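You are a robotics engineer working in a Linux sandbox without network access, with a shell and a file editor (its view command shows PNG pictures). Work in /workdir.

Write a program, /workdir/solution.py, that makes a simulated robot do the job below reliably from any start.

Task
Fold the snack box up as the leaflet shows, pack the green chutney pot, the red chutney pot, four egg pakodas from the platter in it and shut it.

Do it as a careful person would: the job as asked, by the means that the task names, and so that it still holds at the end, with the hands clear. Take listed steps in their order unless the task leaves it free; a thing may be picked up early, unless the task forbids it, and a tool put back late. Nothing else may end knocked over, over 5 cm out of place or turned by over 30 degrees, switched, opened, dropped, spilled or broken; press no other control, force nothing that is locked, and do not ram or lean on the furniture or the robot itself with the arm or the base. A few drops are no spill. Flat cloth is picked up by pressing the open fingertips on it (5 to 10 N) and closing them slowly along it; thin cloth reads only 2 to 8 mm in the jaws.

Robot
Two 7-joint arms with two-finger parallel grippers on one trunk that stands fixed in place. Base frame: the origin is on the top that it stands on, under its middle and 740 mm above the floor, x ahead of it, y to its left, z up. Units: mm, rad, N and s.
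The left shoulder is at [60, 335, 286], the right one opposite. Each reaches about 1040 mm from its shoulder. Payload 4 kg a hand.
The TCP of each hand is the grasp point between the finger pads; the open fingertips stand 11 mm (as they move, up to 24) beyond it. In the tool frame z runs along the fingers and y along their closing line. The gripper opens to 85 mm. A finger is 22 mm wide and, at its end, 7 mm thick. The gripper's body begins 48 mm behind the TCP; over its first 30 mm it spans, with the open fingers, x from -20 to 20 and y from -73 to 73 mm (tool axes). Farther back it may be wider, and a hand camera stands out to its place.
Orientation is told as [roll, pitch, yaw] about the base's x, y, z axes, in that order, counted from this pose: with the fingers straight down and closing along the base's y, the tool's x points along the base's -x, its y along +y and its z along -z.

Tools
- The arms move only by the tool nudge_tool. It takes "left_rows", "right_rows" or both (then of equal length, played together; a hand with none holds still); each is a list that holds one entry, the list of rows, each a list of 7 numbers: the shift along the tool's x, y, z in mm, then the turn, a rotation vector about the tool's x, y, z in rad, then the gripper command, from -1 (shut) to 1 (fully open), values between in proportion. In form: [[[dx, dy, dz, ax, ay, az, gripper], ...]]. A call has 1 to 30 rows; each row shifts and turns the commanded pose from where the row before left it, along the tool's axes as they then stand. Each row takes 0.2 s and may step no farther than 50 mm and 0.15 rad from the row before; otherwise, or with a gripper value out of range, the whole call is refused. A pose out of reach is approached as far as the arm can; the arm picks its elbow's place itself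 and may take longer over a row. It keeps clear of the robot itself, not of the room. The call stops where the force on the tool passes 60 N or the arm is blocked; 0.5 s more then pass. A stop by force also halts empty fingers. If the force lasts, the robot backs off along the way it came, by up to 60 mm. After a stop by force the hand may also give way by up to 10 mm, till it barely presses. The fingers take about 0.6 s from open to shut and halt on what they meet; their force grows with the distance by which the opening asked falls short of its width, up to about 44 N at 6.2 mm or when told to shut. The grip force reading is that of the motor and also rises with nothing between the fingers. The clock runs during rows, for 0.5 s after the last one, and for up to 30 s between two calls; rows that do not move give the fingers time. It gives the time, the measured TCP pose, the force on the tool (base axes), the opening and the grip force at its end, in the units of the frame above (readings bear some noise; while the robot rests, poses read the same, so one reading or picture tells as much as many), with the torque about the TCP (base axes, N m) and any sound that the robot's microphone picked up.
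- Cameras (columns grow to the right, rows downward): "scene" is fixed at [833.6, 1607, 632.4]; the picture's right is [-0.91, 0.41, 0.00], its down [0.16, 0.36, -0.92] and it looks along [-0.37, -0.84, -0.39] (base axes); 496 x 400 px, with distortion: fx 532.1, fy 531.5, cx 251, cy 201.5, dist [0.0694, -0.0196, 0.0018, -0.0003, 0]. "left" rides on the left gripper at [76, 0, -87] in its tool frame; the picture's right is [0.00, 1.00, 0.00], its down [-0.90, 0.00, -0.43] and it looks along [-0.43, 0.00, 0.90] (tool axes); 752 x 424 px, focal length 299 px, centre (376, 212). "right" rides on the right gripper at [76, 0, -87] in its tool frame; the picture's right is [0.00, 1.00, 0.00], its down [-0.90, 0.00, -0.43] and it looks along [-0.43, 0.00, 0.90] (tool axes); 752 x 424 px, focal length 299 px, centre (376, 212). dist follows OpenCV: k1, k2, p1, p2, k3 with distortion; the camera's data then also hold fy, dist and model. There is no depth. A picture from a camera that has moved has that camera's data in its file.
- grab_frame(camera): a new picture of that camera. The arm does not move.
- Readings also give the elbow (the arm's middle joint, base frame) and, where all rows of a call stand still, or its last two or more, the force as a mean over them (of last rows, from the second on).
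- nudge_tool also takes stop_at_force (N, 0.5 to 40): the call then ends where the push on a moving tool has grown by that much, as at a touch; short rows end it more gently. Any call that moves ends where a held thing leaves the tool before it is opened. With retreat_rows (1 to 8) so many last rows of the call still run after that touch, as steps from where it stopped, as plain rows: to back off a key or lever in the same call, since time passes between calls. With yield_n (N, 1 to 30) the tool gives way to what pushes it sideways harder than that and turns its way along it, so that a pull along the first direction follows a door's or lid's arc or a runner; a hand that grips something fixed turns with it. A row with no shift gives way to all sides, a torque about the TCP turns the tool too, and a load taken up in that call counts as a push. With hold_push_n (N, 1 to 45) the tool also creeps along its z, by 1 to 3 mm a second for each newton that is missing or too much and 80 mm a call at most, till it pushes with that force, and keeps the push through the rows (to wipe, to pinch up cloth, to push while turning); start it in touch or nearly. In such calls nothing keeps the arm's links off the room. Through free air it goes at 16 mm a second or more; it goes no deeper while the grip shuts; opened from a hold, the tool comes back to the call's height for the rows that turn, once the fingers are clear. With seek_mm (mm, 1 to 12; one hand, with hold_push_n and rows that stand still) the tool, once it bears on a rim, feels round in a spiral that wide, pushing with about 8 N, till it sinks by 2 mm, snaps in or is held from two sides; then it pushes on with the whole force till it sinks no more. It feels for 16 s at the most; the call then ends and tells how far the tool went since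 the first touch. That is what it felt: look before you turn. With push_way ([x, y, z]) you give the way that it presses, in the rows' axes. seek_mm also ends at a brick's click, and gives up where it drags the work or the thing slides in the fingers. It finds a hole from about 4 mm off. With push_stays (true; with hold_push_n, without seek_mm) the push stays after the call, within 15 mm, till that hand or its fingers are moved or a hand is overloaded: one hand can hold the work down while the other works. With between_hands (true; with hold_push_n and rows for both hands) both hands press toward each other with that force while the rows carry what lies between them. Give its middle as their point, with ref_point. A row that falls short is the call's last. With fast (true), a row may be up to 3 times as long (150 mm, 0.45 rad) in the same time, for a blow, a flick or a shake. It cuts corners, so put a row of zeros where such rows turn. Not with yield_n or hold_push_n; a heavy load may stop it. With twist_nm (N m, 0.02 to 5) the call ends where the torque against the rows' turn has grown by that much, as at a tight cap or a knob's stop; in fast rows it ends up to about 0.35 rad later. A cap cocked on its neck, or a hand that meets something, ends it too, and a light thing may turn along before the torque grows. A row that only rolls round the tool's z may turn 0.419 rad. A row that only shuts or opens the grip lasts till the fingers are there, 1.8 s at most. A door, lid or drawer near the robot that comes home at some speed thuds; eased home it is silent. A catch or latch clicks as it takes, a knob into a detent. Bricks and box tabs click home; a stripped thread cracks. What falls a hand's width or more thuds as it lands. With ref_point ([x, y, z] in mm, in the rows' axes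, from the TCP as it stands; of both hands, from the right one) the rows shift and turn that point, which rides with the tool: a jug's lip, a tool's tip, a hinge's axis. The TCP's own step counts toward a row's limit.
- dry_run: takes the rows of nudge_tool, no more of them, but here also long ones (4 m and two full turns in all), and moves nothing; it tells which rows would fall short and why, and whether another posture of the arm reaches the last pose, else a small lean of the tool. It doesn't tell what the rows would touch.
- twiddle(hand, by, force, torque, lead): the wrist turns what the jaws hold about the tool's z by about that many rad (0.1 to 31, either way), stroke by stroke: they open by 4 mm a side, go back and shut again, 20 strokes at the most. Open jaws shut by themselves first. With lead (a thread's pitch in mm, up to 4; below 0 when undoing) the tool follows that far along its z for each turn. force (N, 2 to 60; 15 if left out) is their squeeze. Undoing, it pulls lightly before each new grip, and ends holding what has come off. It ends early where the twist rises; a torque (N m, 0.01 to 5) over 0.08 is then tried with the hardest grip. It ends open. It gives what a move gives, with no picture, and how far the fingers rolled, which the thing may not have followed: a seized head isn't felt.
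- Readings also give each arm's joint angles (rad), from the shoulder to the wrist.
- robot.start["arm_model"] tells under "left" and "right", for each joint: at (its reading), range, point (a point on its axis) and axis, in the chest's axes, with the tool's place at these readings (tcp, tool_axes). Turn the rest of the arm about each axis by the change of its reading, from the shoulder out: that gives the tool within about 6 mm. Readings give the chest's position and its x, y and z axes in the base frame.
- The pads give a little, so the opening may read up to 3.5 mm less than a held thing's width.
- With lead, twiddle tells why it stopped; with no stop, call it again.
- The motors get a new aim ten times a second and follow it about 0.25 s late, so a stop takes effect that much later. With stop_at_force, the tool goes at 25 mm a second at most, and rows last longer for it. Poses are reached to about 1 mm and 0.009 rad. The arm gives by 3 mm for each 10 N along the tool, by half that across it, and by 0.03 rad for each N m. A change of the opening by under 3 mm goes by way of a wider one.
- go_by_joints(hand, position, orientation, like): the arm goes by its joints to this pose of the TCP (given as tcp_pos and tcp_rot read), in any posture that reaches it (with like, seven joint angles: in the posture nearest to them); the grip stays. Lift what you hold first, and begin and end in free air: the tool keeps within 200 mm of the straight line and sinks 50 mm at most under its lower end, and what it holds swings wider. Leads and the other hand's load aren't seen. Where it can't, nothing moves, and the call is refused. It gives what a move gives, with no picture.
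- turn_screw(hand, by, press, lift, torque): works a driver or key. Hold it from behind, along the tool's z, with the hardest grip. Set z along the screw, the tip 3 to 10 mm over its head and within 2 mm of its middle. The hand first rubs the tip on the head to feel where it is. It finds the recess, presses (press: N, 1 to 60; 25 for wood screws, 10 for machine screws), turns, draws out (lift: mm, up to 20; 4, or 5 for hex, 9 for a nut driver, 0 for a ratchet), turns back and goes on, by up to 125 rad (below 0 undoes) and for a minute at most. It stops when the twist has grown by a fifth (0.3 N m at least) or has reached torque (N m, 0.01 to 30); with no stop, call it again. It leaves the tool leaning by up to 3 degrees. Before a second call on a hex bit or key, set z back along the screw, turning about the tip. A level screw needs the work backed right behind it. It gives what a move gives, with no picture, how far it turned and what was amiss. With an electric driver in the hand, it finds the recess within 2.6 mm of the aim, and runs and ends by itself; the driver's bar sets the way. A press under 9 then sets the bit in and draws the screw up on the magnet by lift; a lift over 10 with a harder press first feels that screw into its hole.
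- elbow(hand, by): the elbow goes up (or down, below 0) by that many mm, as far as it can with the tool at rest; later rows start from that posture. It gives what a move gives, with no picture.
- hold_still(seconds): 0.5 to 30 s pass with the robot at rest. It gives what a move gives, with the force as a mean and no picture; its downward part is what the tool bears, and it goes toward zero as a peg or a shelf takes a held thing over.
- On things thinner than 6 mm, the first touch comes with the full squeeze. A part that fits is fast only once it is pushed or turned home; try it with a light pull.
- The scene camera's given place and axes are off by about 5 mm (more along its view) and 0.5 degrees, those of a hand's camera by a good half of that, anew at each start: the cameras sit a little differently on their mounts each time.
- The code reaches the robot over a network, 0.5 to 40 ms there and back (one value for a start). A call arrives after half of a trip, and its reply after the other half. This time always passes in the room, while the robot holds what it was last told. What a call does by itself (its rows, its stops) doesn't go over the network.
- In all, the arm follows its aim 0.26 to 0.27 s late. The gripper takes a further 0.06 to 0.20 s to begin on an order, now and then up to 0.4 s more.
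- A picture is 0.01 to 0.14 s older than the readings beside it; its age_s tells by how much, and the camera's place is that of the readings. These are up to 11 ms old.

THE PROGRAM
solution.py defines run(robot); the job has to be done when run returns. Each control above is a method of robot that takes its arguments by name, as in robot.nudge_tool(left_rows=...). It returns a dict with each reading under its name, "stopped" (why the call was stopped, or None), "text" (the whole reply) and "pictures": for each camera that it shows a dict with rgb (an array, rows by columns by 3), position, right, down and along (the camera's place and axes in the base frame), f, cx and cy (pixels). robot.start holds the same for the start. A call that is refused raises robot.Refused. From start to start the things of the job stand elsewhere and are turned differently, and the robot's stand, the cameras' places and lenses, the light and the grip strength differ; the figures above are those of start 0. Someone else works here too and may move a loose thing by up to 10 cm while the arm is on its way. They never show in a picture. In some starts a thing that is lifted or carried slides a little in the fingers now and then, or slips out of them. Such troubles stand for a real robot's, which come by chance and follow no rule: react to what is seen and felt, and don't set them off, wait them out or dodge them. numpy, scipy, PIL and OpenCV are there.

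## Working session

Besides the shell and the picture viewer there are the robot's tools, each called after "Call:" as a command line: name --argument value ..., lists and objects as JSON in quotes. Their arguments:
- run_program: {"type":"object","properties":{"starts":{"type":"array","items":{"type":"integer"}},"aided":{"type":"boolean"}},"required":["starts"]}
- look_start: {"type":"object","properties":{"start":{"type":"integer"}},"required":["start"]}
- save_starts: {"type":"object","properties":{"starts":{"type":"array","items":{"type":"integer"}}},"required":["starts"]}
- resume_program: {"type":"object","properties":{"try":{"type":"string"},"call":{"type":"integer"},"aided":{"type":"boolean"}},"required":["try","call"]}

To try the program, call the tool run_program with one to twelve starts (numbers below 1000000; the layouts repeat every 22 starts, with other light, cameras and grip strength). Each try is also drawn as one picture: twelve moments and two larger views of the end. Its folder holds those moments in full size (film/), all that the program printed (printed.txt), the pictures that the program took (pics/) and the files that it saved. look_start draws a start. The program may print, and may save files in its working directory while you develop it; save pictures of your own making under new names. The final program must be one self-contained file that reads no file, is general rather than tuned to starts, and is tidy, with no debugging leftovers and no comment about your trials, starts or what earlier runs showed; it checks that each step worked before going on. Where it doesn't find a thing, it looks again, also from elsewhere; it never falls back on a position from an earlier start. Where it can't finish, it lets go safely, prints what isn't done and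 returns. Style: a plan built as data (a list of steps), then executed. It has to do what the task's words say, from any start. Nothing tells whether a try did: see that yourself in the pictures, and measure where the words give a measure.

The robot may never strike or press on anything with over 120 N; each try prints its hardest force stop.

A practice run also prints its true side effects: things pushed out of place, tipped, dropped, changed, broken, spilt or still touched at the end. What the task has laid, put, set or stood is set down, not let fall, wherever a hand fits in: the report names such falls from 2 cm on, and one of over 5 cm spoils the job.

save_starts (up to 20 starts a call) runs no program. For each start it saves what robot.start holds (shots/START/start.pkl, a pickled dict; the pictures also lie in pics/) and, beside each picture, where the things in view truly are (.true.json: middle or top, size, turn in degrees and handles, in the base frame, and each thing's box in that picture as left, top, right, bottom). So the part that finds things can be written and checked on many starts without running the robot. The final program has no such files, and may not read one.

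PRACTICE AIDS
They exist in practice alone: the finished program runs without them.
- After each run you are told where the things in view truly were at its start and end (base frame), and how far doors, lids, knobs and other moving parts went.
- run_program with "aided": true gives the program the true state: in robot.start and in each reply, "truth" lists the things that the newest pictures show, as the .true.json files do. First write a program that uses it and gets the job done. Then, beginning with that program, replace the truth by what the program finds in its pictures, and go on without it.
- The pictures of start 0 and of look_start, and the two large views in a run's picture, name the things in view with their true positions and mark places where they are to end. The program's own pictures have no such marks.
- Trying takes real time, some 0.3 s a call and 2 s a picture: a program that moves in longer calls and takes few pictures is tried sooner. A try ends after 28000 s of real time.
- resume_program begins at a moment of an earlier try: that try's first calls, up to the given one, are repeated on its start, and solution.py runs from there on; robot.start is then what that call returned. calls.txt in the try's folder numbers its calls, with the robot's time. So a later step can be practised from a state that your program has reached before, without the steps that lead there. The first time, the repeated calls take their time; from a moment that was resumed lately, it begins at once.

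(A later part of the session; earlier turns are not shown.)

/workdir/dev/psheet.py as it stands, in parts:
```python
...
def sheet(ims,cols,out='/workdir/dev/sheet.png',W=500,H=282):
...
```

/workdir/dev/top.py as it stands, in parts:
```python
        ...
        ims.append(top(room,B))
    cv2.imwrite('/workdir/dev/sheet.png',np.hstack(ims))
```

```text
truly, parts that move: snack box inner wall turns from 90 (shut) to 0 (open) degrees: -0 at the start, -0 to 150.6 on the way, 101.2 at the end; snack box wall top turns from 90 (shut) to 0 (open) degrees: -0 at the start, -0.1 to 83.4 on the way, 77.8 at the end; snack box front wall turns from 90 (shut) to 0 (open) degrees: -0 at the start, -0 to 93.6 on the way, 89.6 at the end; snack box left front ear turns from 90 (shut) to 0 (open) degrees: -0 at the start, -71.9 to 142 on the way, 89.6 at the end; snack box right front ear turns from 90 (shut) to 0 (open) degrees: -0 at the start, -67 to 142.1 on the way, 89.6 at the end; snack box left side turns from 90 (shut) to 0 (open) degrees: 0 at the start, 0 to 158.9 on the way, 89.5 at the end; snack box right side turns from 90 (shut) to 0 (open) degrees: 0 at the start, 0 to 160.1 on the way, 89.5 at the end; snack box left lid wing turns from 90 (shut) to 0 (open) degrees: 0 at the start, 0 to 146.7 on the way, 88.1 at the end
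raise the left wall: the arm stopped: stopped in row 6 (left hand): the force on the tool passed its limit at 60 N (the readings are from after the stop); the commanded pose is now the measured one
pack the green chutney pot: the food does not show at its place in the box
The box is folded, packed and shut.

start 106: the program ran to its end; ended at 950 s after 577 calls; force stops 0; side effects: none; picture: runs/083_start106/film.png
truly, at the start (base frame, mm): snack box middle [221.0, 456.0, 2.0], turned 143.0 degrees; green chutney pot middle [653.0, 546.0, 26.0], turned -130.0 degrees; snack box inside top [220.0, 454.0, 3.0], turned 143.0 degrees; red chutney pot middle [603.0, 486.0, 26.0], turned -130.0 degrees; egg pakoda middle [539.0, 540.0, 25.0], turned -100.0 degrees; egg pakoda middle [481.0, 589.0, 25.0], turned 120.0 degrees; egg pakoda middle [531.0, 649.0, 25.0], turned 50.0 degrees; egg pakoda middle [589.0, 600.0, 25.0], turned -170.0 degrees; platter middle [568.0, 566.0, 6.0], turned -130.0 degrees; snack box left front ear middle [382.0, 480.0, 2.0], turned to -0.0 degrees (shut 90.0, open 0.0); snack box inner wall middle [329.0, 597.0, 2.0], turned to -0.0 degrees (shut 90.0, open 0.0); snack box wall top middle [311.0, 573.0, 2.0], turned to -0.0 degrees (shut 90.0, open 0.0); snack box front wall middle [293.0, 550.0, 2.0], turned to -0.0 degrees (shut 90.0, open 0.0); snack box left side middle [311.0, 387.0, 2.0], turned to 0.0 degrees (shut 90.0, open 0.0); snack box right front ear middle [202.0, 618.0, 2.0], turned to -0.0 degrees (shut 90.0, open 0.0); snack box leaflet middle [430.0, 186.0, 133.0], turned -139.0 degrees
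truly, at the end (base frame, mm): snack box inside top [231.0, 491.0, 3.0], turned 4.0 degrees; snack box lid middle [231.0, 494.0, 52.0], turned to 91.6 degrees (shut 90.0, open 0.0); snack box right lid wing middle [314.0, 497.0, 31.0], turned to 88.0 degrees (shut 90.0, open 0.0); snack box leaflet middle [430.0, 186.0, 133.0], turned -139.0 degrees; snack box right side middle [318.0, 495.0, 28.0], turned to 89.4 degrees (shut 90.0, open 0.0); snack box wall top middle [237.0, 401.0, 55.0], turned to 81.0 degrees (shut 90.0, open 0.0); snack box inner wall middle [237.0, 405.0, 29.0], turned to 98.5 degrees (shut 90.0, open 0.0); snack box lid flap middle [237.0, 408.0, 28.0], turned to 88.3 degrees (shut 90.0, open 0.0); snack box front wall middle [237.0, 398.0, 28.0], turned to 89.6 degrees (shut 90.0, open 0.0); snack box back wall middle [226.0, 581.0, 28.0], turned to 90.0 degrees (shut 90.0, open 0.0); snack box left lid wing middle [149.0, 486.0, 31.0], turned to 88.5 degrees (shut 90.0, open 0.0); snack box left side middle [145.0, 484.0, 28.0], turned to 89.4 degrees (shut 90.0, open 0.0); platter middle [573.0, 568.0, 6.0], turned -132.0 degrees
truly, parts that move: snack box left front ear turns from 90 (shut) to 0 (open) degrees: -0 at the start, -75.8 to 141.8 on the way, 89.7 at the end; snack box inner wall turns from 90 (shut) to 0 (open) degrees: -0 at the start, -0 to 152.6 on the way, 98.5 at the end; snack box wall top turns from 90 (shut) to 0 (open) degrees: -0 at the start, -0 to 91.9 on the way, 81 at the end; snack box front wall turns from 90 (shut) to 0 (open) degrees: -0 at the start, -0 to 93.7 on the way, 89.6 at the end; snack box left side turns from 90 (shut) to 0 (open) degrees: 0 at the start, 0 to 160.3 on the way, 89.4 at the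 end; snack box right front ear turns from 90 (shut) to 0 (open) degrees: -0 at the start, -71.3 to 141.6 on the way, 89.9 at the end; snack box left lid wing turns from 90 (shut) to 0 (open) degrees: 0 at the start, 0 to 149.9 on the way, 88.5 at the end; snack box left back ear turns from 90 (shut) to 0 (open) degrees: 0 at the start, -75.7 to 139.5 on the way, 83.9 at the end
The box is folded, packed and shut.

start 107: the program ran to its end; ended at 913 s after 570 calls; force stops 2, the hardest at 60 N; side effects: none; picture: runs/083_start107/film.png
truly, at the start (base frame, mm): snack box middle [233.0, 408.0, 2.0], turned 132.0 degrees; green chutney pot middle [553.0, 575.0, 26.0], turned 25.0 degrees; snack box inside top [232.0, 407.0, 3.0], turned 132.0 degrees; red chutney pot middle [624.0, 608.0, 26.0], turned 25.0 degrees; egg pakoda middle [690.0, 462.0, 25.0], turned -85.0 degrees; egg pakoda middle [619.0, 430.0, 25.0], turned -155.0 degrees; egg pakoda middle [659.0, 531.0, 25.0], turned 55.0 degrees; egg pakoda middle [588.0, 499.0, 25.0], turned -15.0 degrees; snack box inner wall middle [366.0, 527.0, 2.0], turned to -0.0 degrees (shut 90.0, open 0.0); snack box wall top middle [344.0, 507.0, 2.0], turned to -0.0 degrees (shut 90.0, open 0.0); platter middle [621.0, 521.0, 6.0], turned 25.0 degrees; snack box front wall middle [322.0, 487.0, 2.0], turned to -0.0 degrees (shut 90.0, open 0.0); snack box left front ear middle [396.0, 402.0, 2.0], turned to -0.0 degrees (shut 90.0, open 0.0); snack box right front ear middle [246.0, 571.0, 2.0], turned to -0.0 degrees (shut 90.0, open 0.0); snack box leaflet middle [399.0, 73.0, 133.0], turned -138.0 degrees; snack box left side middle [309.0, 324.0, 2.0], turned to 0.0 degrees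 (shut 90.0, open 0.0)
truly, at the end (base frame, mm): snack box inside top [395.0, 440.0, 3.0], turned 3.0 degrees; snack box leaflet middle [398.0, 71.0, 133.0], turned -138.0 degrees; snack box wall top middle [401.0, 350.0, 55.0], turned to 80.9 degrees (shut 90.0, open 0.0); snack box lid middle [395.0, 443.0, 51.0], turned to 92.3 degrees (shut 90.0, open 0.0); snack box inner wall middle [400.0, 354.0, 29.0], turned to 98.2 degrees (shut 90.0, open 0.0); snack box front wall middle [401.0, 347.0, 28.0], turned to 89.5 degrees (shut 90.0, open 0.0); snack box lid flap middle [400.0, 357.0, 26.0], turned to 87.8 degrees (shut 90.0, open 0.0); snack box right lid wing middle [477.0, 446.0, 30.0], turned to 89.8 degrees (shut 90.0, open 0.0); snack box right side middle [482.0, 443.0, 28.0], turned to 89.5 degrees (shut 90.0, open 0.0); snack box left lid wing middle [314.0, 436.0, 30.0], turned to 91.2 degrees (shut 90.0, open 0.0); snack box left side middle [309.0, 433.0, 28.0], turned to 89.5 degrees (shut 90.0, open 0.0); snack box back wall middle [390.0, 530.0, 28.0], turned to 89.9 degrees (shut 90.0, open 0.0); snack box right back ear middle [447.0, 530.0, 28.0], turned to 89.6 degrees (shut 90.0, open 0.0); platter middle [621.0, 521.0, 6.0], turned 25.0 degrees
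truly, parts that move: snack box inner wall turns from 90 (shut) to 0 (open) degrees: -0 at the start, -0 to 142.9 on the way, 98.2 at the end; snack box wall top turns from 90 (shut) to 0 (open) degrees: -0 at the start, -0 to 81.8 on the way, 80.9 at the end; snack box front wall turns from 90 (shut) to 0 (open) degrees: -0 at the start, -0.1 to 94 on the way, 89.5 at the end; snack box left front ear turns from 90 (shut) to 0 (open) degrees: -0 at the start, -74.7 to 143.3 on the way, 89.8 at the end; snack box right front ear turns from 90 (shut) to 0 (open) degrees: -0 at the start, -78.9 to 141.9 on the way, 89.7 at the end; snack box left side turns from 90 (shut) to 0 (open) degrees: 0 at the start, 0 to 159.8 on the way, 89.5 at the end; snack box left lid wing turns from 90 (shut) to 0 (open) degrees: 0 at the start, 0 to 154.3 on the way, 91.2 at the end; snack box left back ear turns from 90 (shut) to 0 (open) degrees: 0 at the start, -74.6 to 142.9 on the way, 84 at the end
raise the left wall: the arm stopped: stopped in row 16 (left hand): the force on the tool passed its limit at 60 N (the readings are from after the stop); the commanded pose is now the measured one
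raise the left wall: the arm stopped: stopped in row 1 (left hand): the force on the tool passed its limit at 60 N (the readings are from after the stop); the commanded pose is now the measured one
The box is folded, packed and shut.

start 108: the program ran to its end; ended at 1079 s after 632 calls; force stops 1, the hardest at 68 N; side effects: wj order board was pushed out of place; picture: runs/083_start108/film.png
truly, at the start (base frame, mm): snack box middle [219.0, 440.0, 2.0], turned 132.0 degrees; green chutney pot middle [567.0, 558.0, 26.0], turned -141.0 degrees; snack box inside top [217.0, 438.0, 3.0], turned 132.0 degrees; red chutney pot middle [507.0, 509.0, 26.0], turned -141.0 degrees; egg pakoda middle [454.0, 574.0, 25.0], turned -111.0 degrees; egg pakoda middle [466.0, 682.0, 25.0], turned 39.0 degrees; egg pakoda middle [405.0, 633.0, 25.0], turned 109.0 degrees; egg pakoda middle [514.0, 623.0, 25.0], turned 179.0 degrees; snack box right front ear middle [229.0, 602.0, 2.0], turned to -0.0 degrees (shut 90.0, open 0.0); snack box inner wall middle [350.0, 559.0, 2.0], turned to -0.0 degrees (shut 90.0, open 0.0); snack box right side middle [142.0, 523.0, 2.0], turned to 0.0 degrees (shut 90.0, open 0.0); snack box wall top middle [328.0, 540.0, 2.0], turned to -0.0 degrees (shut 90.0, open 0.0); snack box front wall middle [306.0, 519.0, 2.0], turned to -0.0 degrees (shut 90.0, open 0.0); platter middle [487.0, 594.0, 6.0], turned -141.0 degrees; snack box leaflet middle [364.0, 145.0, 133.0], turned -140.0 degrees; snack box right back ear middle [56.0, 444.0, 2.0], turned to 0.0 degrees (shut 90.0, open 0.0)
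truly, at the end (base frame, mm): snack box middle [217.0, 424.0, 2.0], turned -13.0 degrees; green chutney pot middle [195.0, 479.0, 17.0], turned -164.0 degrees; snack box inside top [218.0, 426.0, 3.0], turned -13.0 degrees; red chutney pot middle [262.0, 464.0, 17.0], turned -42.0 degrees; egg pakoda middle [184.0, 435.0, 16.0], turned -144.0 degrees; egg pakoda middle [251.0, 419.0, 16.0], turned 148.0 degrees; egg pakoda middle [173.0, 381.0, 16.0], turned 57.0 degrees; egg pakoda middle [240.0, 366.0, 16.0], turned -5.0 degrees; snack box lid flap middle [261.0, 621.0, 195.0], turned to 92.8 degrees (shut 90.0, open 0.0); snack box left lid wing middle [167.0, 601.0, 124.0], turned to 74.3 degrees (shut 90.0, open 0.0); snack box wall top middle [198.0, 338.0, 55.0], turned to 78.2 degrees (shut 90.0, open 0.0); snack box lid middle [256.0, 596.0, 111.0], turned to 17.7 degrees (shut 90.0, open 0.0); snack box leaflet middle [364.0, 145.0, 133.0], turned -140.0 degrees; snack box right front ear middle [254.0, 325.0, 29.0], turned to 89.6 degrees (shut 90.0, open 0.0); snack box front wall middle [197.0, 335.0, 28.0], turned to 89.6 degrees (shut 90.0, open 0.0); snack box inner wall middle [199.0, 342.0, 30.0], turned to 100.8 degrees (shut 90.0, open 0.0)
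truly, parts that move: snack box right front ear turns from 90 (shut) to 0 (open) degrees: -0 at the start, -72.3 to 141.8 on the way, 89.6 at the end; snack box inner wall turns from 90 (shut) to 0 (open) degrees: -0 at the start, -0 to 150.6 on the way, 100.8 at the end; snack box right side turns from 90 (shut) to 0 (open) degrees: 0 at the start, 0 to 159 on the way, 88.8 at the end; snack box wall top turns from 90 (shut) to 0 (open) degrees: -0 at the start, -0 to 85.4 on the way, 78.2 at the end; snack box front wall turns from 90 (shut) to 0 (open) degrees: -0 at the start, -0 to 93.2 on the way, 89.6 at the end; snack box right back ear turns from 90 (shut) to 0 (open) degrees: 0 at the start, -72.2 to 142.4 on the way, 85.1 at the end; snack box left lid wing turns from 90 (shut) to 0 (open) degrees: 0 at the start, 0 to 157 on the way, 74.3 at the end; snack box left back ear turns from 90 (shut) to 0 (open) degrees: 0 at the start, -76 to 142.5 on the way, 84.9 at the end
shut the lid with its flaps inside: the arm stopped: stopped in row 7 (left hand): the force on the tool passed its limit at 68 N (the readings are from after the stop); the commanded pose is now the measured one
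shut the lid with its flaps inside: the box is not to be seen
The box is folded, packed and shut.

start 109: the program ran to its end; ended at 927 s after 574 calls; force stops 0; side effects: none; picture: runs/083_start109/film.png
truly, at the start (base frame, mm): snack box middle [274.0, 423.0, 2.0], turned 104.0 degrees; green chutney pot middle [468.0, 602.0, 26.0], turned 55.0 degrees; snack box inside top [272.0, 423.0, 3.0], turned 104.0 degrees; red chutney pot middle [513.0, 666.0, 26.0], turned 55.0 degrees; egg pakoda middle [536.0, 554.0, 25.0], turned 15.0 degrees; egg pakoda middle [598.0, 510.0, 25.0], turned -125.0 degrees; egg pakoda middle [581.0, 617.0, 25.0], turned 85.0 degrees; egg pakoda middle [643.0, 573.0, 25.0], turned -55.0 degrees; platter middle [554.0, 589.0, 6.0], turned 55.0 degrees; snack box right front ear middle [360.0, 562.0, 2.0], turned to -0.0 degrees (shut 90.0, open 0.0); snack box inner wall middle [446.0, 467.0, 2.0], turned to -0.0 degrees (shut 90.0, open 0.0); snack box wall top middle [417.0, 460.0, 2.0], turned to -0.0 degrees (shut 90.0, open 0.0); snack box front wall middle [388.0, 453.0, 2.0], turned to -0.0 degrees (shut 90.0, open 0.0); snack box right side middle [246.0, 533.0, 2.0], turned to 0.0 degrees (shut 90.0, open 0.0); snack box left front ear middle [415.0, 343.0, 2.0], turned to -0.0 degrees (shut 90.0, open 0.0); snack box leaflet middle [379.0, 81.0, 133.0], turned -137.0 degrees
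truly, at the end (base frame, mm): snack box middle [307.0, 517.0, 2.0], turned 38.0 degrees; snack box inside top [306.0, 518.0, 3.0], turned 38.0 degrees; snack box leaflet middle [379.0, 81.0, 133.0], turned -137.0 degrees; snack box wall top middle [362.0, 447.0, 56.0], turned to 73.7 degrees (shut 90.0, open 0.0); snack box lid middle [304.0, 521.0, 51.0], turned to 92.9 degrees (shut 90.0, open 0.0); snack box inner wall middle [360.0, 450.0, 30.0], turned to 105.3 degrees (shut 90.0, open 0.0); snack box front wall middle [364.0, 445.0, 28.0], turned to 89.7 degrees (shut 90.0, open 0.0); snack box right lid wing middle [370.0, 570.0, 30.0], turned to 90.6 degrees (shut 90.0, open 0.0); snack box right side middle [375.0, 570.0, 28.0], turned to 89.5 degrees (shut 90.0, open 0.0); snack box left lid wing middle [241.0, 468.0, 30.0], turned to 90.0 degrees (shut 90.0, open 0.0); snack box left side middle [239.0, 463.0, 28.0], turned to 89.5 degrees (shut 90.0, open 0.0); snack box back wall middle [250.0, 589.0, 28.0], turned to 89.3 degrees (shut 90.0, open 0.0); platter middle [554.0, 589.0, 6.0], turned 55.0 degrees
truly, parts that move: snack box right front ear turns from 90 (shut) to 0 (open) degrees: -0 at the start, -78.8 to 145 on the way, 89.6 at the end; snack box inner wall turns from 90 (shut) to 0 (open) degrees: -0 at the start, -0 to 153.4 on the way, 105.3 at the end; snack box wall top turns from 90 (shut) to 0 (open) degrees: -0 at the start, -0 to 81.1 on the way, 73.7 at the end; snack box front wall turns from 90 (shut) to 0 (open) degrees: -0 at the start, -0 to 95.3 on the way, 89.7 at the end; snack box right side turns from 90 (shut) to 0 (open) degrees: 0 at the start, 0 to 161.6 on the way, 89.5 at the end; snack box left front ear turns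 from 90 (shut) to 0 (open) degrees: -0 at the start, -74.7 to 150.7 on the way, 89.9 at the end; snack box left side turns from 90 (shut) to 0 (open) degrees: -0 at the start, -0 to 159.8 on the way, 89.5 at the end; snack box right back ear turns from 90 (shut) to 0 (open) degrees: 0 at the start, -78.9 to 142.6 on the way, 84.7 at the end
The box is folded, packed and shut.

start 110: the program ran to its end; ended at 963 s after 577 calls; force stops 0; side effects: none; picture: runs/083_start110/film.png
truly, at the start (base frame, mm): snack box middle [215.0, 420.0, 2.0], turned 130.0 degrees; green chutney pot middle [513.0, 670.0, 26.0], turned 56.0 degrees; snack box inside top [214.0, 418.0, 3.0], turned 130.0 degrees; red chutney pot middle [557.0, 735.0, 26.0], turned 56.0 degrees; egg pakoda middle [583.0, 623.0, 25.0], turned 16.0 degrees; egg pakoda middle [646.0, 581.0, 25.0], turned -124.0 degrees; egg pakoda middle [626.0, 688.0, 25.0], turned 86.0 degrees; egg pakoda middle [689.0, 646.0, 25.0], turned -54.0 degrees; snack box left front ear middle [378.0, 408.0, 2.0], turned to -0.0 degrees (shut 90.0, open 0.0); snack box inner wall middle [351.0, 533.0, 2.0], turned to -0.0 degrees (shut 90.0, open 0.0); snack box wall top middle [329.0, 514.0, 2.0], turned to -0.0 degrees (shut 90.0, open 0.0); snack box front wall middle [306.0, 495.0, 2.0], turned to -0.0 degrees (shut 90.0, open 0.0); snack box left side middle [287.0, 333.0, 2.0], turned to 0.0 degrees (shut 90.0, open 0.0); snack box right front ear middle [233.0, 582.0, 2.0], turned to -0.0 degrees (shut 90.0, open 0.0); snack box leaflet middle [343.0, 121.0, 133.0], turned -140.0 degrees; platter middle [600.0, 659.0, 6.0], turned 56.0 degrees
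truly, at the end (base frame, mm): snack box middle [286.0, 410.0, 2.0], turned -10.0 degrees; snack box inside top [286.0, 412.0, 3.0], turned -10.0 degrees; snack box wall top middle [271.0, 323.0, 55.0], turned to 83.5 degrees (shut 90.0, open 0.0); snack box lid middle [287.0, 416.0, 51.0], turned to 92.6 degrees (shut 90.0, open 0.0); snack box left lid wing middle [207.0, 427.0, 30.0], turned to 93.2 degrees (shut 90.0, open 0.0); snack box inner wall middle [272.0, 327.0, 29.0], turned to 95.7 degrees (shut 90.0, open 0.0); snack box front wall middle [270.0, 320.0, 28.0], turned to 89.5 degrees (shut 90.0, open 0.0); snack box left side middle [200.0, 425.0, 28.0], turned to 89.5 degrees (shut 90.0, open 0.0); snack box lid flap middle [272.0, 331.0, 26.0], turned to 87.5 degrees (shut 90.0, open 0.0); snack box right lid wing middle [367.0, 399.0, 30.0], turned to 90.4 degrees (shut 90.0, open 0.0); snack box right side middle [371.0, 396.0, 28.0], turned to 89.5 degrees (shut 90.0, open 0.0); snack box back wall middle [301.0, 501.0, 28.0], turned to 89.6 degrees (shut 90.0, open 0.0); snack box leaflet middle [344.0, 113.0, 133.0], turned -141.0 degrees
truly, parts that move: snack box left front ear turns from 90 (shut) to 0 (open) degrees: -0 at the start, -72.7 to 142.1 on the way, 89.6 at the end; snack box inner wall turns from 90 (shut) to 0 (open) degrees: -0 at the start, -0 to 153.8 on the way, 95.7 at the end; snack box wall top turns from 90 (shut) to 0 (open) degrees: -0 at the start, -0.2 to 91.9 on the way, 83.5 at the end; snack box front wall turns from 90 (shut) to 0 (open) degrees: -0 at the start, -0 to 93 on the way, 89.5 at the end; snack box left side turns from 90 (shut) to 0 (open) degrees: 0 at the start, 0 to 159.2 on the way, 89.5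 at the end; snack box right front ear turns from 90 (shut) to 0 (open) degrees: -0 at the start, -76 to 142 on the way, 89.6 at the end; snack box left back ear turns from 90 (shut) to 0 (open) degrees: 0 at the start, -72.7 to 142.9 on the way, 89.6 at the end; snack box left lid wing turns from 90 (shut) to 0 (open) degrees: 0 at the start, 0 to 157.2 on the way, 93.2 at the end
The box is folded, packed and shut.

start 111: the program ran to its end; ended at 1180 s after 703 calls; force stops 0; side effects: none; picture: runs/083_start111/film.png
truly, at the start (base frame, mm): snack box middle [163.0, 113.0, 2.0], turned -6.0 degrees; green chutney pot middle [50.0, -228.0, 26.0], turned 91.0 degrees; snack box inside top [163.0, 114.0, 3.0], turned -6.0 degrees; red chutney pot middle [49.0, -150.0, 26.0], turned 91.0 degrees; egg pakoda middle [133.0, -149.0, 25.0], turned 121.0 degrees; egg pakoda middle [134.0, -227.0, 25.0], turned 51.0 degrees; egg pakoda middle [209.0, -148.0, 25.0], turned -19.0 degrees; egg pakoda middle [210.0, -226.0, 25.0], turned -89.0 degrees; snack box right front ear middle [263.0, -16.0, 2.0], turned to -0.0 degrees (shut 90.0, open 0.0); snack box right side middle [276.0, 101.0, 2.0], turned to 0.0 degrees (shut 90.0, open 0.0); snack box right back ear middle [288.0, 218.0, 2.0], turned to 0.0 degrees (shut 90.0, open 0.0)
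truly, at the end (base frame, mm): snack box inside top [242.0, 93.0, 3.0], turned -2.0 degrees; platter middle [128.0, -188.0, 6.0], turned 91.0 degrees; snack box lid middle [242.0, 97.0, 53.0], turned to 91.2 degrees (shut 90.0, open 0.0); snack box back wall middle [246.0, 183.0, 28.0], turned to 89.9 degrees (shut 90.0, open 0.0); snack box left lid wing middle [161.0, 97.0, 32.0], turned to 92.5 degrees (shut 90.0, open 0.0); snack box wall top middle [238.0, 3.0, 55.0], turned to 85.6 degrees (shut 90.0, open 0.0); snack box right lid wing middle [325.0, 90.0, 32.0], turned to 88.0 degrees (shut 90.0, open 0.0); snack box left side middle [155.0, 95.0, 28.0], turned to 89.4 degrees (shut 90.0, open 0.0); snack box right side middle [329.0, 88.0, 28.0], turned to 89.4 degrees (shut 90.0, open 0.0); snack box lid flap middle [239.0, 11.0, 29.0], turned to 89.0 degrees (shut 90.0, open 0.0); snack box inner wall middle [239.0, 7.0, 29.0], turned to 93.7 degrees (shut 90.0, open 0.0); snack box leaflet middle [-177.0, 175.0, 133.0], turned 94.0 degrees; snack box front wall middle [238.0, 0.0, 28.0], turned to 89.5 degrees (shut 90.0, open 0.0)
truly, parts that move: snack box right front ear turns from 90 (shut) to 0 (open) degrees: -0 at the start, -43.9 to 141.7 on the way, 89.6 at the end; snack box right side turns from 90 (shut) to 0 (open) degrees: 0 at the start, 0 to 150.6 on the way, 89.4 at the end; snack box right back ear turns from 90 (shut) to 0 (open) degrees: 0 at the start, -36.6 to 142.1 on the way, 89.6 at the end; snack box back wall turns from 90 (shut) to 0 (open) degrees: -0 at the start, -1.6 to 89.9 on the way, 89.9 at the end; snack box right lid wing turns from 90 (shut) to 0 (open) degrees: 0 at the start, 0 to 153.1 on the way, 88 at the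 end; snack box lid turns from 90 (shut) to 0 (open) degrees: 0 at the start, -0.4 to 91.2 on the way, 91.2 at the end; snack box front wall turns from 90 (shut) to 0 (open) degrees: -0 at the start, -0 to 90.6 on the way, 89.5 at the end; snack box left back ear turns from 90 (shut) to 0 (open) degrees: 0 at the start, -75.6 to 142.2 on the way, 89.6 at the end
turn the left front ear in: the hands have no room there
crease the left wing: the left wing stands at 84 degrees
The box is folded, packed and shut.
```

View /workdir/runs/083_start108/film.png

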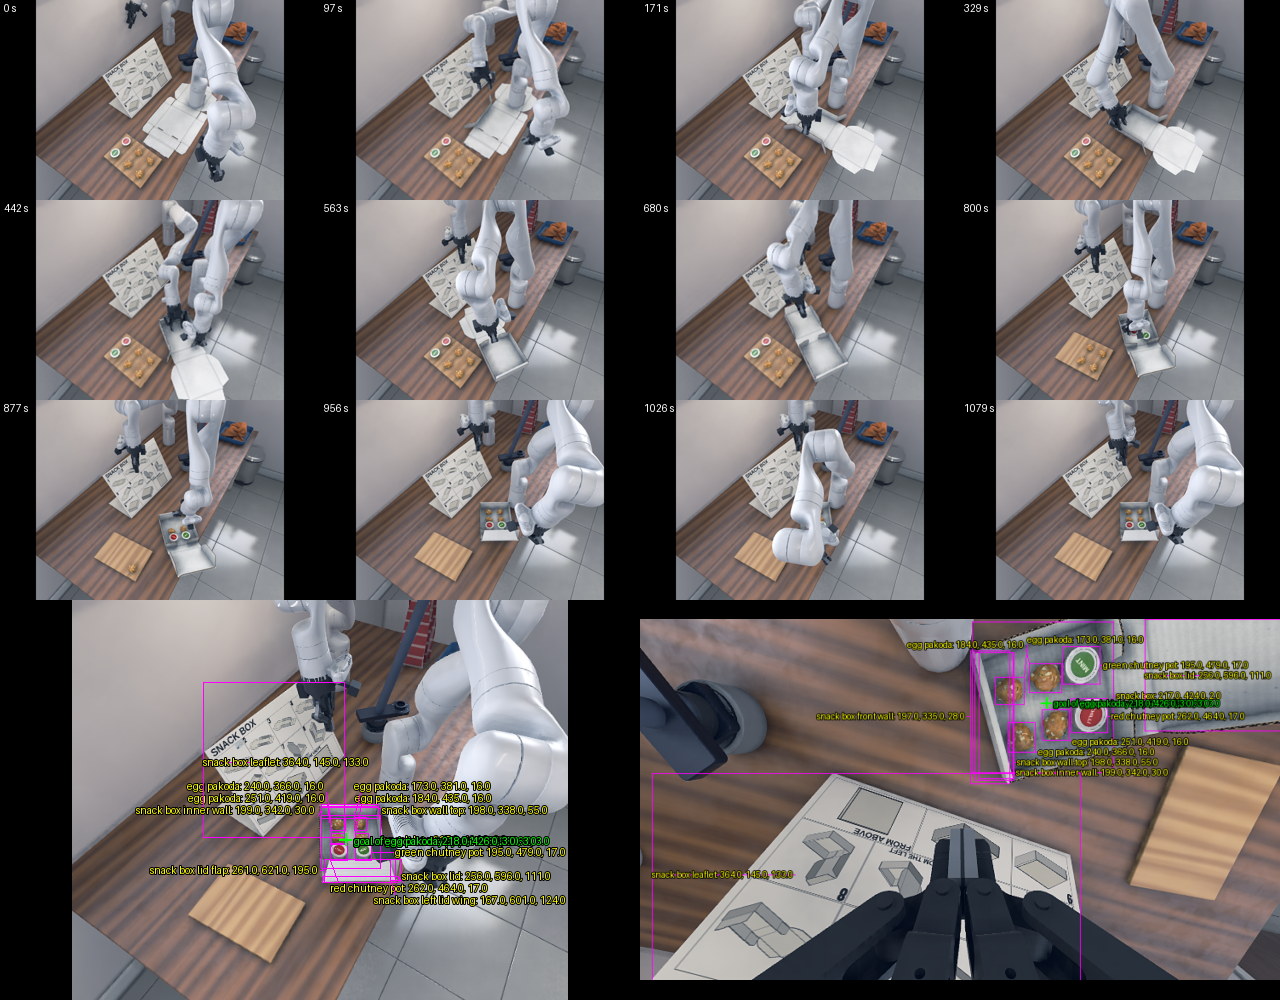

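```bash
cd /workdir; ls runs/083_start100/pics | wc -l; ls runs/083_start100/pics | tail -12 | tr '\n' ' '; echo; ls runs/083_start108/pics | tail -40 | grep png | tr '\n' ' '; echo; tail -48 runs/083_start108/calls.txt | cut -c1-100 | tr '\n' ';'; sed -n '/^def find_food/,/^def [a-z_]*(.*/p' dev/parts/e_sight.py
```

```text
308
555_left.json 555_left.png 558_left.json 558_left.png 562_left.json 562_left.png 563_scene.json 563_scene.png 565_left.json 565_left.png 568_left.json 568_left.png 
592_left.png 595_right.png 596_left.png 597_scene.png 622_left.png 623_scene.png 629_left.png 630_scene.png 633_left.png 634_scene.png 638_left.png 639_scene.png 645_left.png 646_scene.png 650_left.png 651_scene.png 658_left.png 659_scene.png 663_right.png 664_scene.png 
585 934.1 s nudge_tool;586 936.6 s nudge_tool;587 937.5 s elbow;588 938.7 s nudge_tool;589 940.2 s elbow;590 940.2 s grab_frame;591 940.3 s grab_frame;592 949.5 s nudge_tool;593 951.1 s nudge_tool;594 952.4 s elbow;595 954.1 s nudge_tool;596 955.6 s elbow;597 955.6 s grab_frame;598 955.6 s grab_frame;599 973.9 s nudge_tool;600 975.5 s elbow;601 975.5 s grab_frame;602 975.5 s grab_frame;603 1001.0 s nudge_tool;604 1002.7 s nudge_tool;605 1003.4 s nudge_tool;606 1003.4 s grab_frame;607 1003.5 s grab_frame;608 1021.3 s nudge_tool;609 1023.0 s elbow;610 1024.4 s nudge_tool;611 1025.7 s elbow;612 1026.4 s nudge_tool;613 1026.4 s grab_frame;614 1026.5 s grab_frame;615 1040.6 s nudge_tool;616 1041.3 s nudge_tool;617 1042.6 s nudge_tool;618 1042.6 s grab_frame;619 1042.7 s grab_frame;620 1051.1 s nudge_tool;621 1052.4 s elbow;622 1054.2 s nudge_tool;623 1055.8 s elbow;624 1057.6 s nudge_tool;625 1058.9 s elbow;626 1058.9 s grab_frame;627 1058.9 s grab_frame;628 1076.6 s nudge_tool;629 1078.0 s nudge_tool;630 1079.3 s nudge_tool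;631 1079.3 s grab_frame;632 1079.3 s grab_frame;def find_food(picture, room, box, middle, span, plainly):
    """The kinds and the feet of the pieces of food that show within a span around a point, the nearest first. A
    pakoda that is partly hidden or lies close to others does not show plainly."""
    axis = np.arange(-span, span + 1, 1.5)
    feet = np.stack(np.meshgrid(axis + middle[0], axis + middle[1], [0.0]), -1)[:, :, 0]
    for place, size in ((box, np.array([88, 85, CARD])), (room.platter, PLATTER + [4, 4, 0])):
        feet[(abs(carry(np.linalg.inv(place), feet)[..., :2]) < size[:2]).all(-1), 2] = size[2]
    radii = 1.5 * np.hypot(*np.mgrid[-20:21, -20:21])

    def mean(evidence, inner, outer):
        band = np.float32((inner <= radii) & (radii < outer))
        return cv2.filter2D(evidence, -1, band / band.sum())

    tops = picture.project(feet + FOOD_HEIGHT * UP)
    rims = mean(sample(white_evidence(picture), tops), 18, 22)
    fits = {kind: (mean(sample(label, tops), 0, 16) + rims) / 2 for kind, label in label_evidence(picture).items()}
    fits['pakoda'] = np.max([(mean(batter, 0, 19) - mean(batter, 21, 28)) / 2
                             for batter in batter_evidence(picture, picture.project(feet + 14 * UP))], 0)
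    pieces = []
    for kind, fit in fits.items():
        peaks = (fit == ndimage.maximum_filter(fit, 31)) & (fit > (0.55 if plainly or kind != 'pakoda' else 0.3))
        pieces += [(kind, foot) for foot in feet[peaks]]
    return sorted(pieces, key=lambda piece: np.linalg.norm(piece[1] - middle))


class Eyes:
    """Takes pictures; knows how each camera sits on its mount."""

    def __init__(self, robot, arms):
        self.robot, self.arms = robot, arms
        self.mounts = {camera: np.eye(4) for camera in ('scene', *HANDS)}
        self.first = {camera: Picture(camera, robot.start['pictures'][camera], self.mounts, arms.body())
                      for camera in self.mounts}

    def take(self, camera):
        return Picture(camera, self.robot.grab_frame(camera=camera)['pictures'][camera], self.mounts, self.arms.body())
```

```bash
cd /workdir; cat > /tmp/sh.py <<'E'
import sys,cv2,numpy as np
d=sys.argv[1]; ims=[]
import glob
for n in sys.argv[2:]:
    f=glob.glob(f'/workdir/runs/{d}/pics/{int(n):03d}_*.png')[0]; im=cv2.imread(f); s=min(500/im.shape[1],330/im.shape[0]); im=cv2.resize(im,None,fx=s,fy=s,interpolation=cv2.INTER_AREA)
    c=np.zeros((330,500,3),np.uint8); c[:im.shape[0],:im.shape[1]]=im; cv2.putText(c,f.split('/')[-1],(4,16),0,0.55,(0,255,255),2); ims.append(c)
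while len(ims)%3: ims.append(ims[0]*0)
cv2.imwrite('/workdir/dev/sheet.png',np.vstack([np.hstack(ims[i:i+3]) for i in range(0,len(ims),3)]))
E
python /tmp/sh.py 083_start108 595 596 597 622 623 658 659 663 664; sed -n '548,590p' runs/083_start108/calls.txt | cut -c1-60 | sed 's/nudge_tool/n/; s/grab_frame/G/' | tr '\n' ';'; ls runs/083_start100/pics | grep png | tail -22 | tr '\n' ' '
```

```text
548 892.1 s n;549 892.1 s G;550 893.8 s n;551 895.5 s n;552 897.0 s n;553 898.4 s n;554 901.3 s n;555 901.3 s G;556 901.3 s G;557 902.4 s n;558 903.7 s n;559 905.8 s n;560 905.8 s G;561 908.9 s n;562 910.1 s n;563 910.1 s G;564 910.1 s G;565 910.1 s G;566 911.4 s n;567 913.1 s n;568 919.1 s n;569 919.8 s n;570 922.1 s n;571 922.9 s n;572 923.6 s n;573 924.3 s n;574 925.0 s n;575 925.7 s n;576 926.5 s n;577 927.2 s n;578 927.9 s n;579 928.6 s n;580 929.4 s n;581 930.1 s n;582 930.8 s n;583 932.7 s n;584 933.4 s n;585 934.1 s n;586 936.6 s n;587 937.5 s elbow;588 938.7 s n;589 940.2 s elbow;590 940.2 s G;515_left.png 518_left.png 522_left.png 523_scene.png 525_left.png 528_left.png 532_left.png 533_scene.png 535_left.png 538_left.png 542_left.png 543_scene.png 545_left.png 548_left.png 552_left.png 553_scene.png 555_left.png 558_left.png 562_left.png 563_scene.png 565_left.png 568_left.png 
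```

View /workdir/dev/sheet.png

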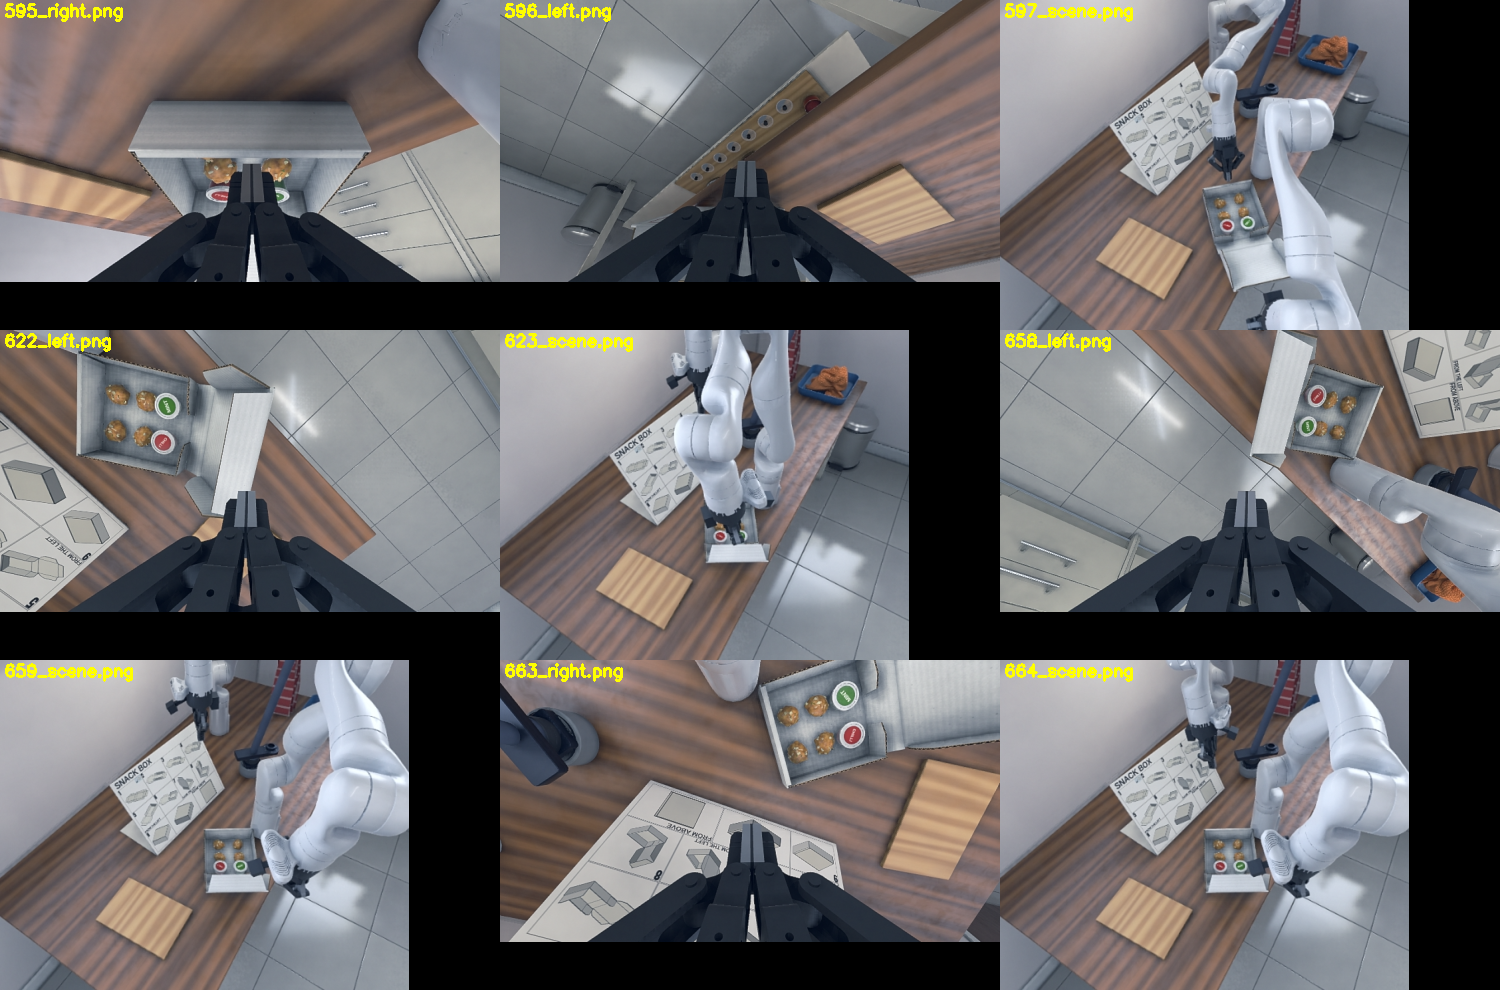

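```bash
cd /workdir; cat > /tmp/sc.py <<'E'
import glob,cv2,numpy as np
fs=sorted(glob.glob('/workdir/runs/083_start108/pics/*_scene.png')); fs=[fs[i] for i in np.linspace(0,len(fs)-1,18).astype(int)]
ims=[]
for f in fs:
    im=cv2.resize(cv2.imread(f)[0:130,290:460],None,fx=1.45,fy=1.45); cv2.putText(im,f.split('/')[-1][:3],(2,180),0,0.6,(0,255,255),2); ims.append(im)
cv2.imwrite('/workdir/dev/sheet.png',np.vstack([np.hstack(ims[i:i+6]) for i in range(0,18,6)]))
E
python /tmp/sc.py; python /tmp/sh.py 083_start100 552 555 558 562 565 568 >/dev/null; cp dev/sheet.png dev/sheet2.png; python /tmp/sc.py; grep -rl "order board" shots/ 2>/dev/null | head -3; grep -n "HEADROOM\|BACKROOM" dev/parts/a_model.py | head -4; sed -n '/    def depth/,/^$/p' dev/parts/a_model.py
```

```text
319:HEADROOM = 745.0                            # shelves may hang this low on the leaflet's side of the table
320:BACKROOM = 190.0                            # and a wall may stand this near behind the leaflet's middle
354:        overhead = np.maximum(HEADROOM - ARM_RADII.max() - tops[..., 2], -200 - self.depth(tops)).min(-1)
355:        behind = (BACKROOM - HAND_RADII - self.depth(grip)).min(-1)
    def depth(self, points):
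        """How far points lie behind the middle of the leaflet."""
        return carry(np.linalg.inv(self.leaflet), points)[..., 1]
```

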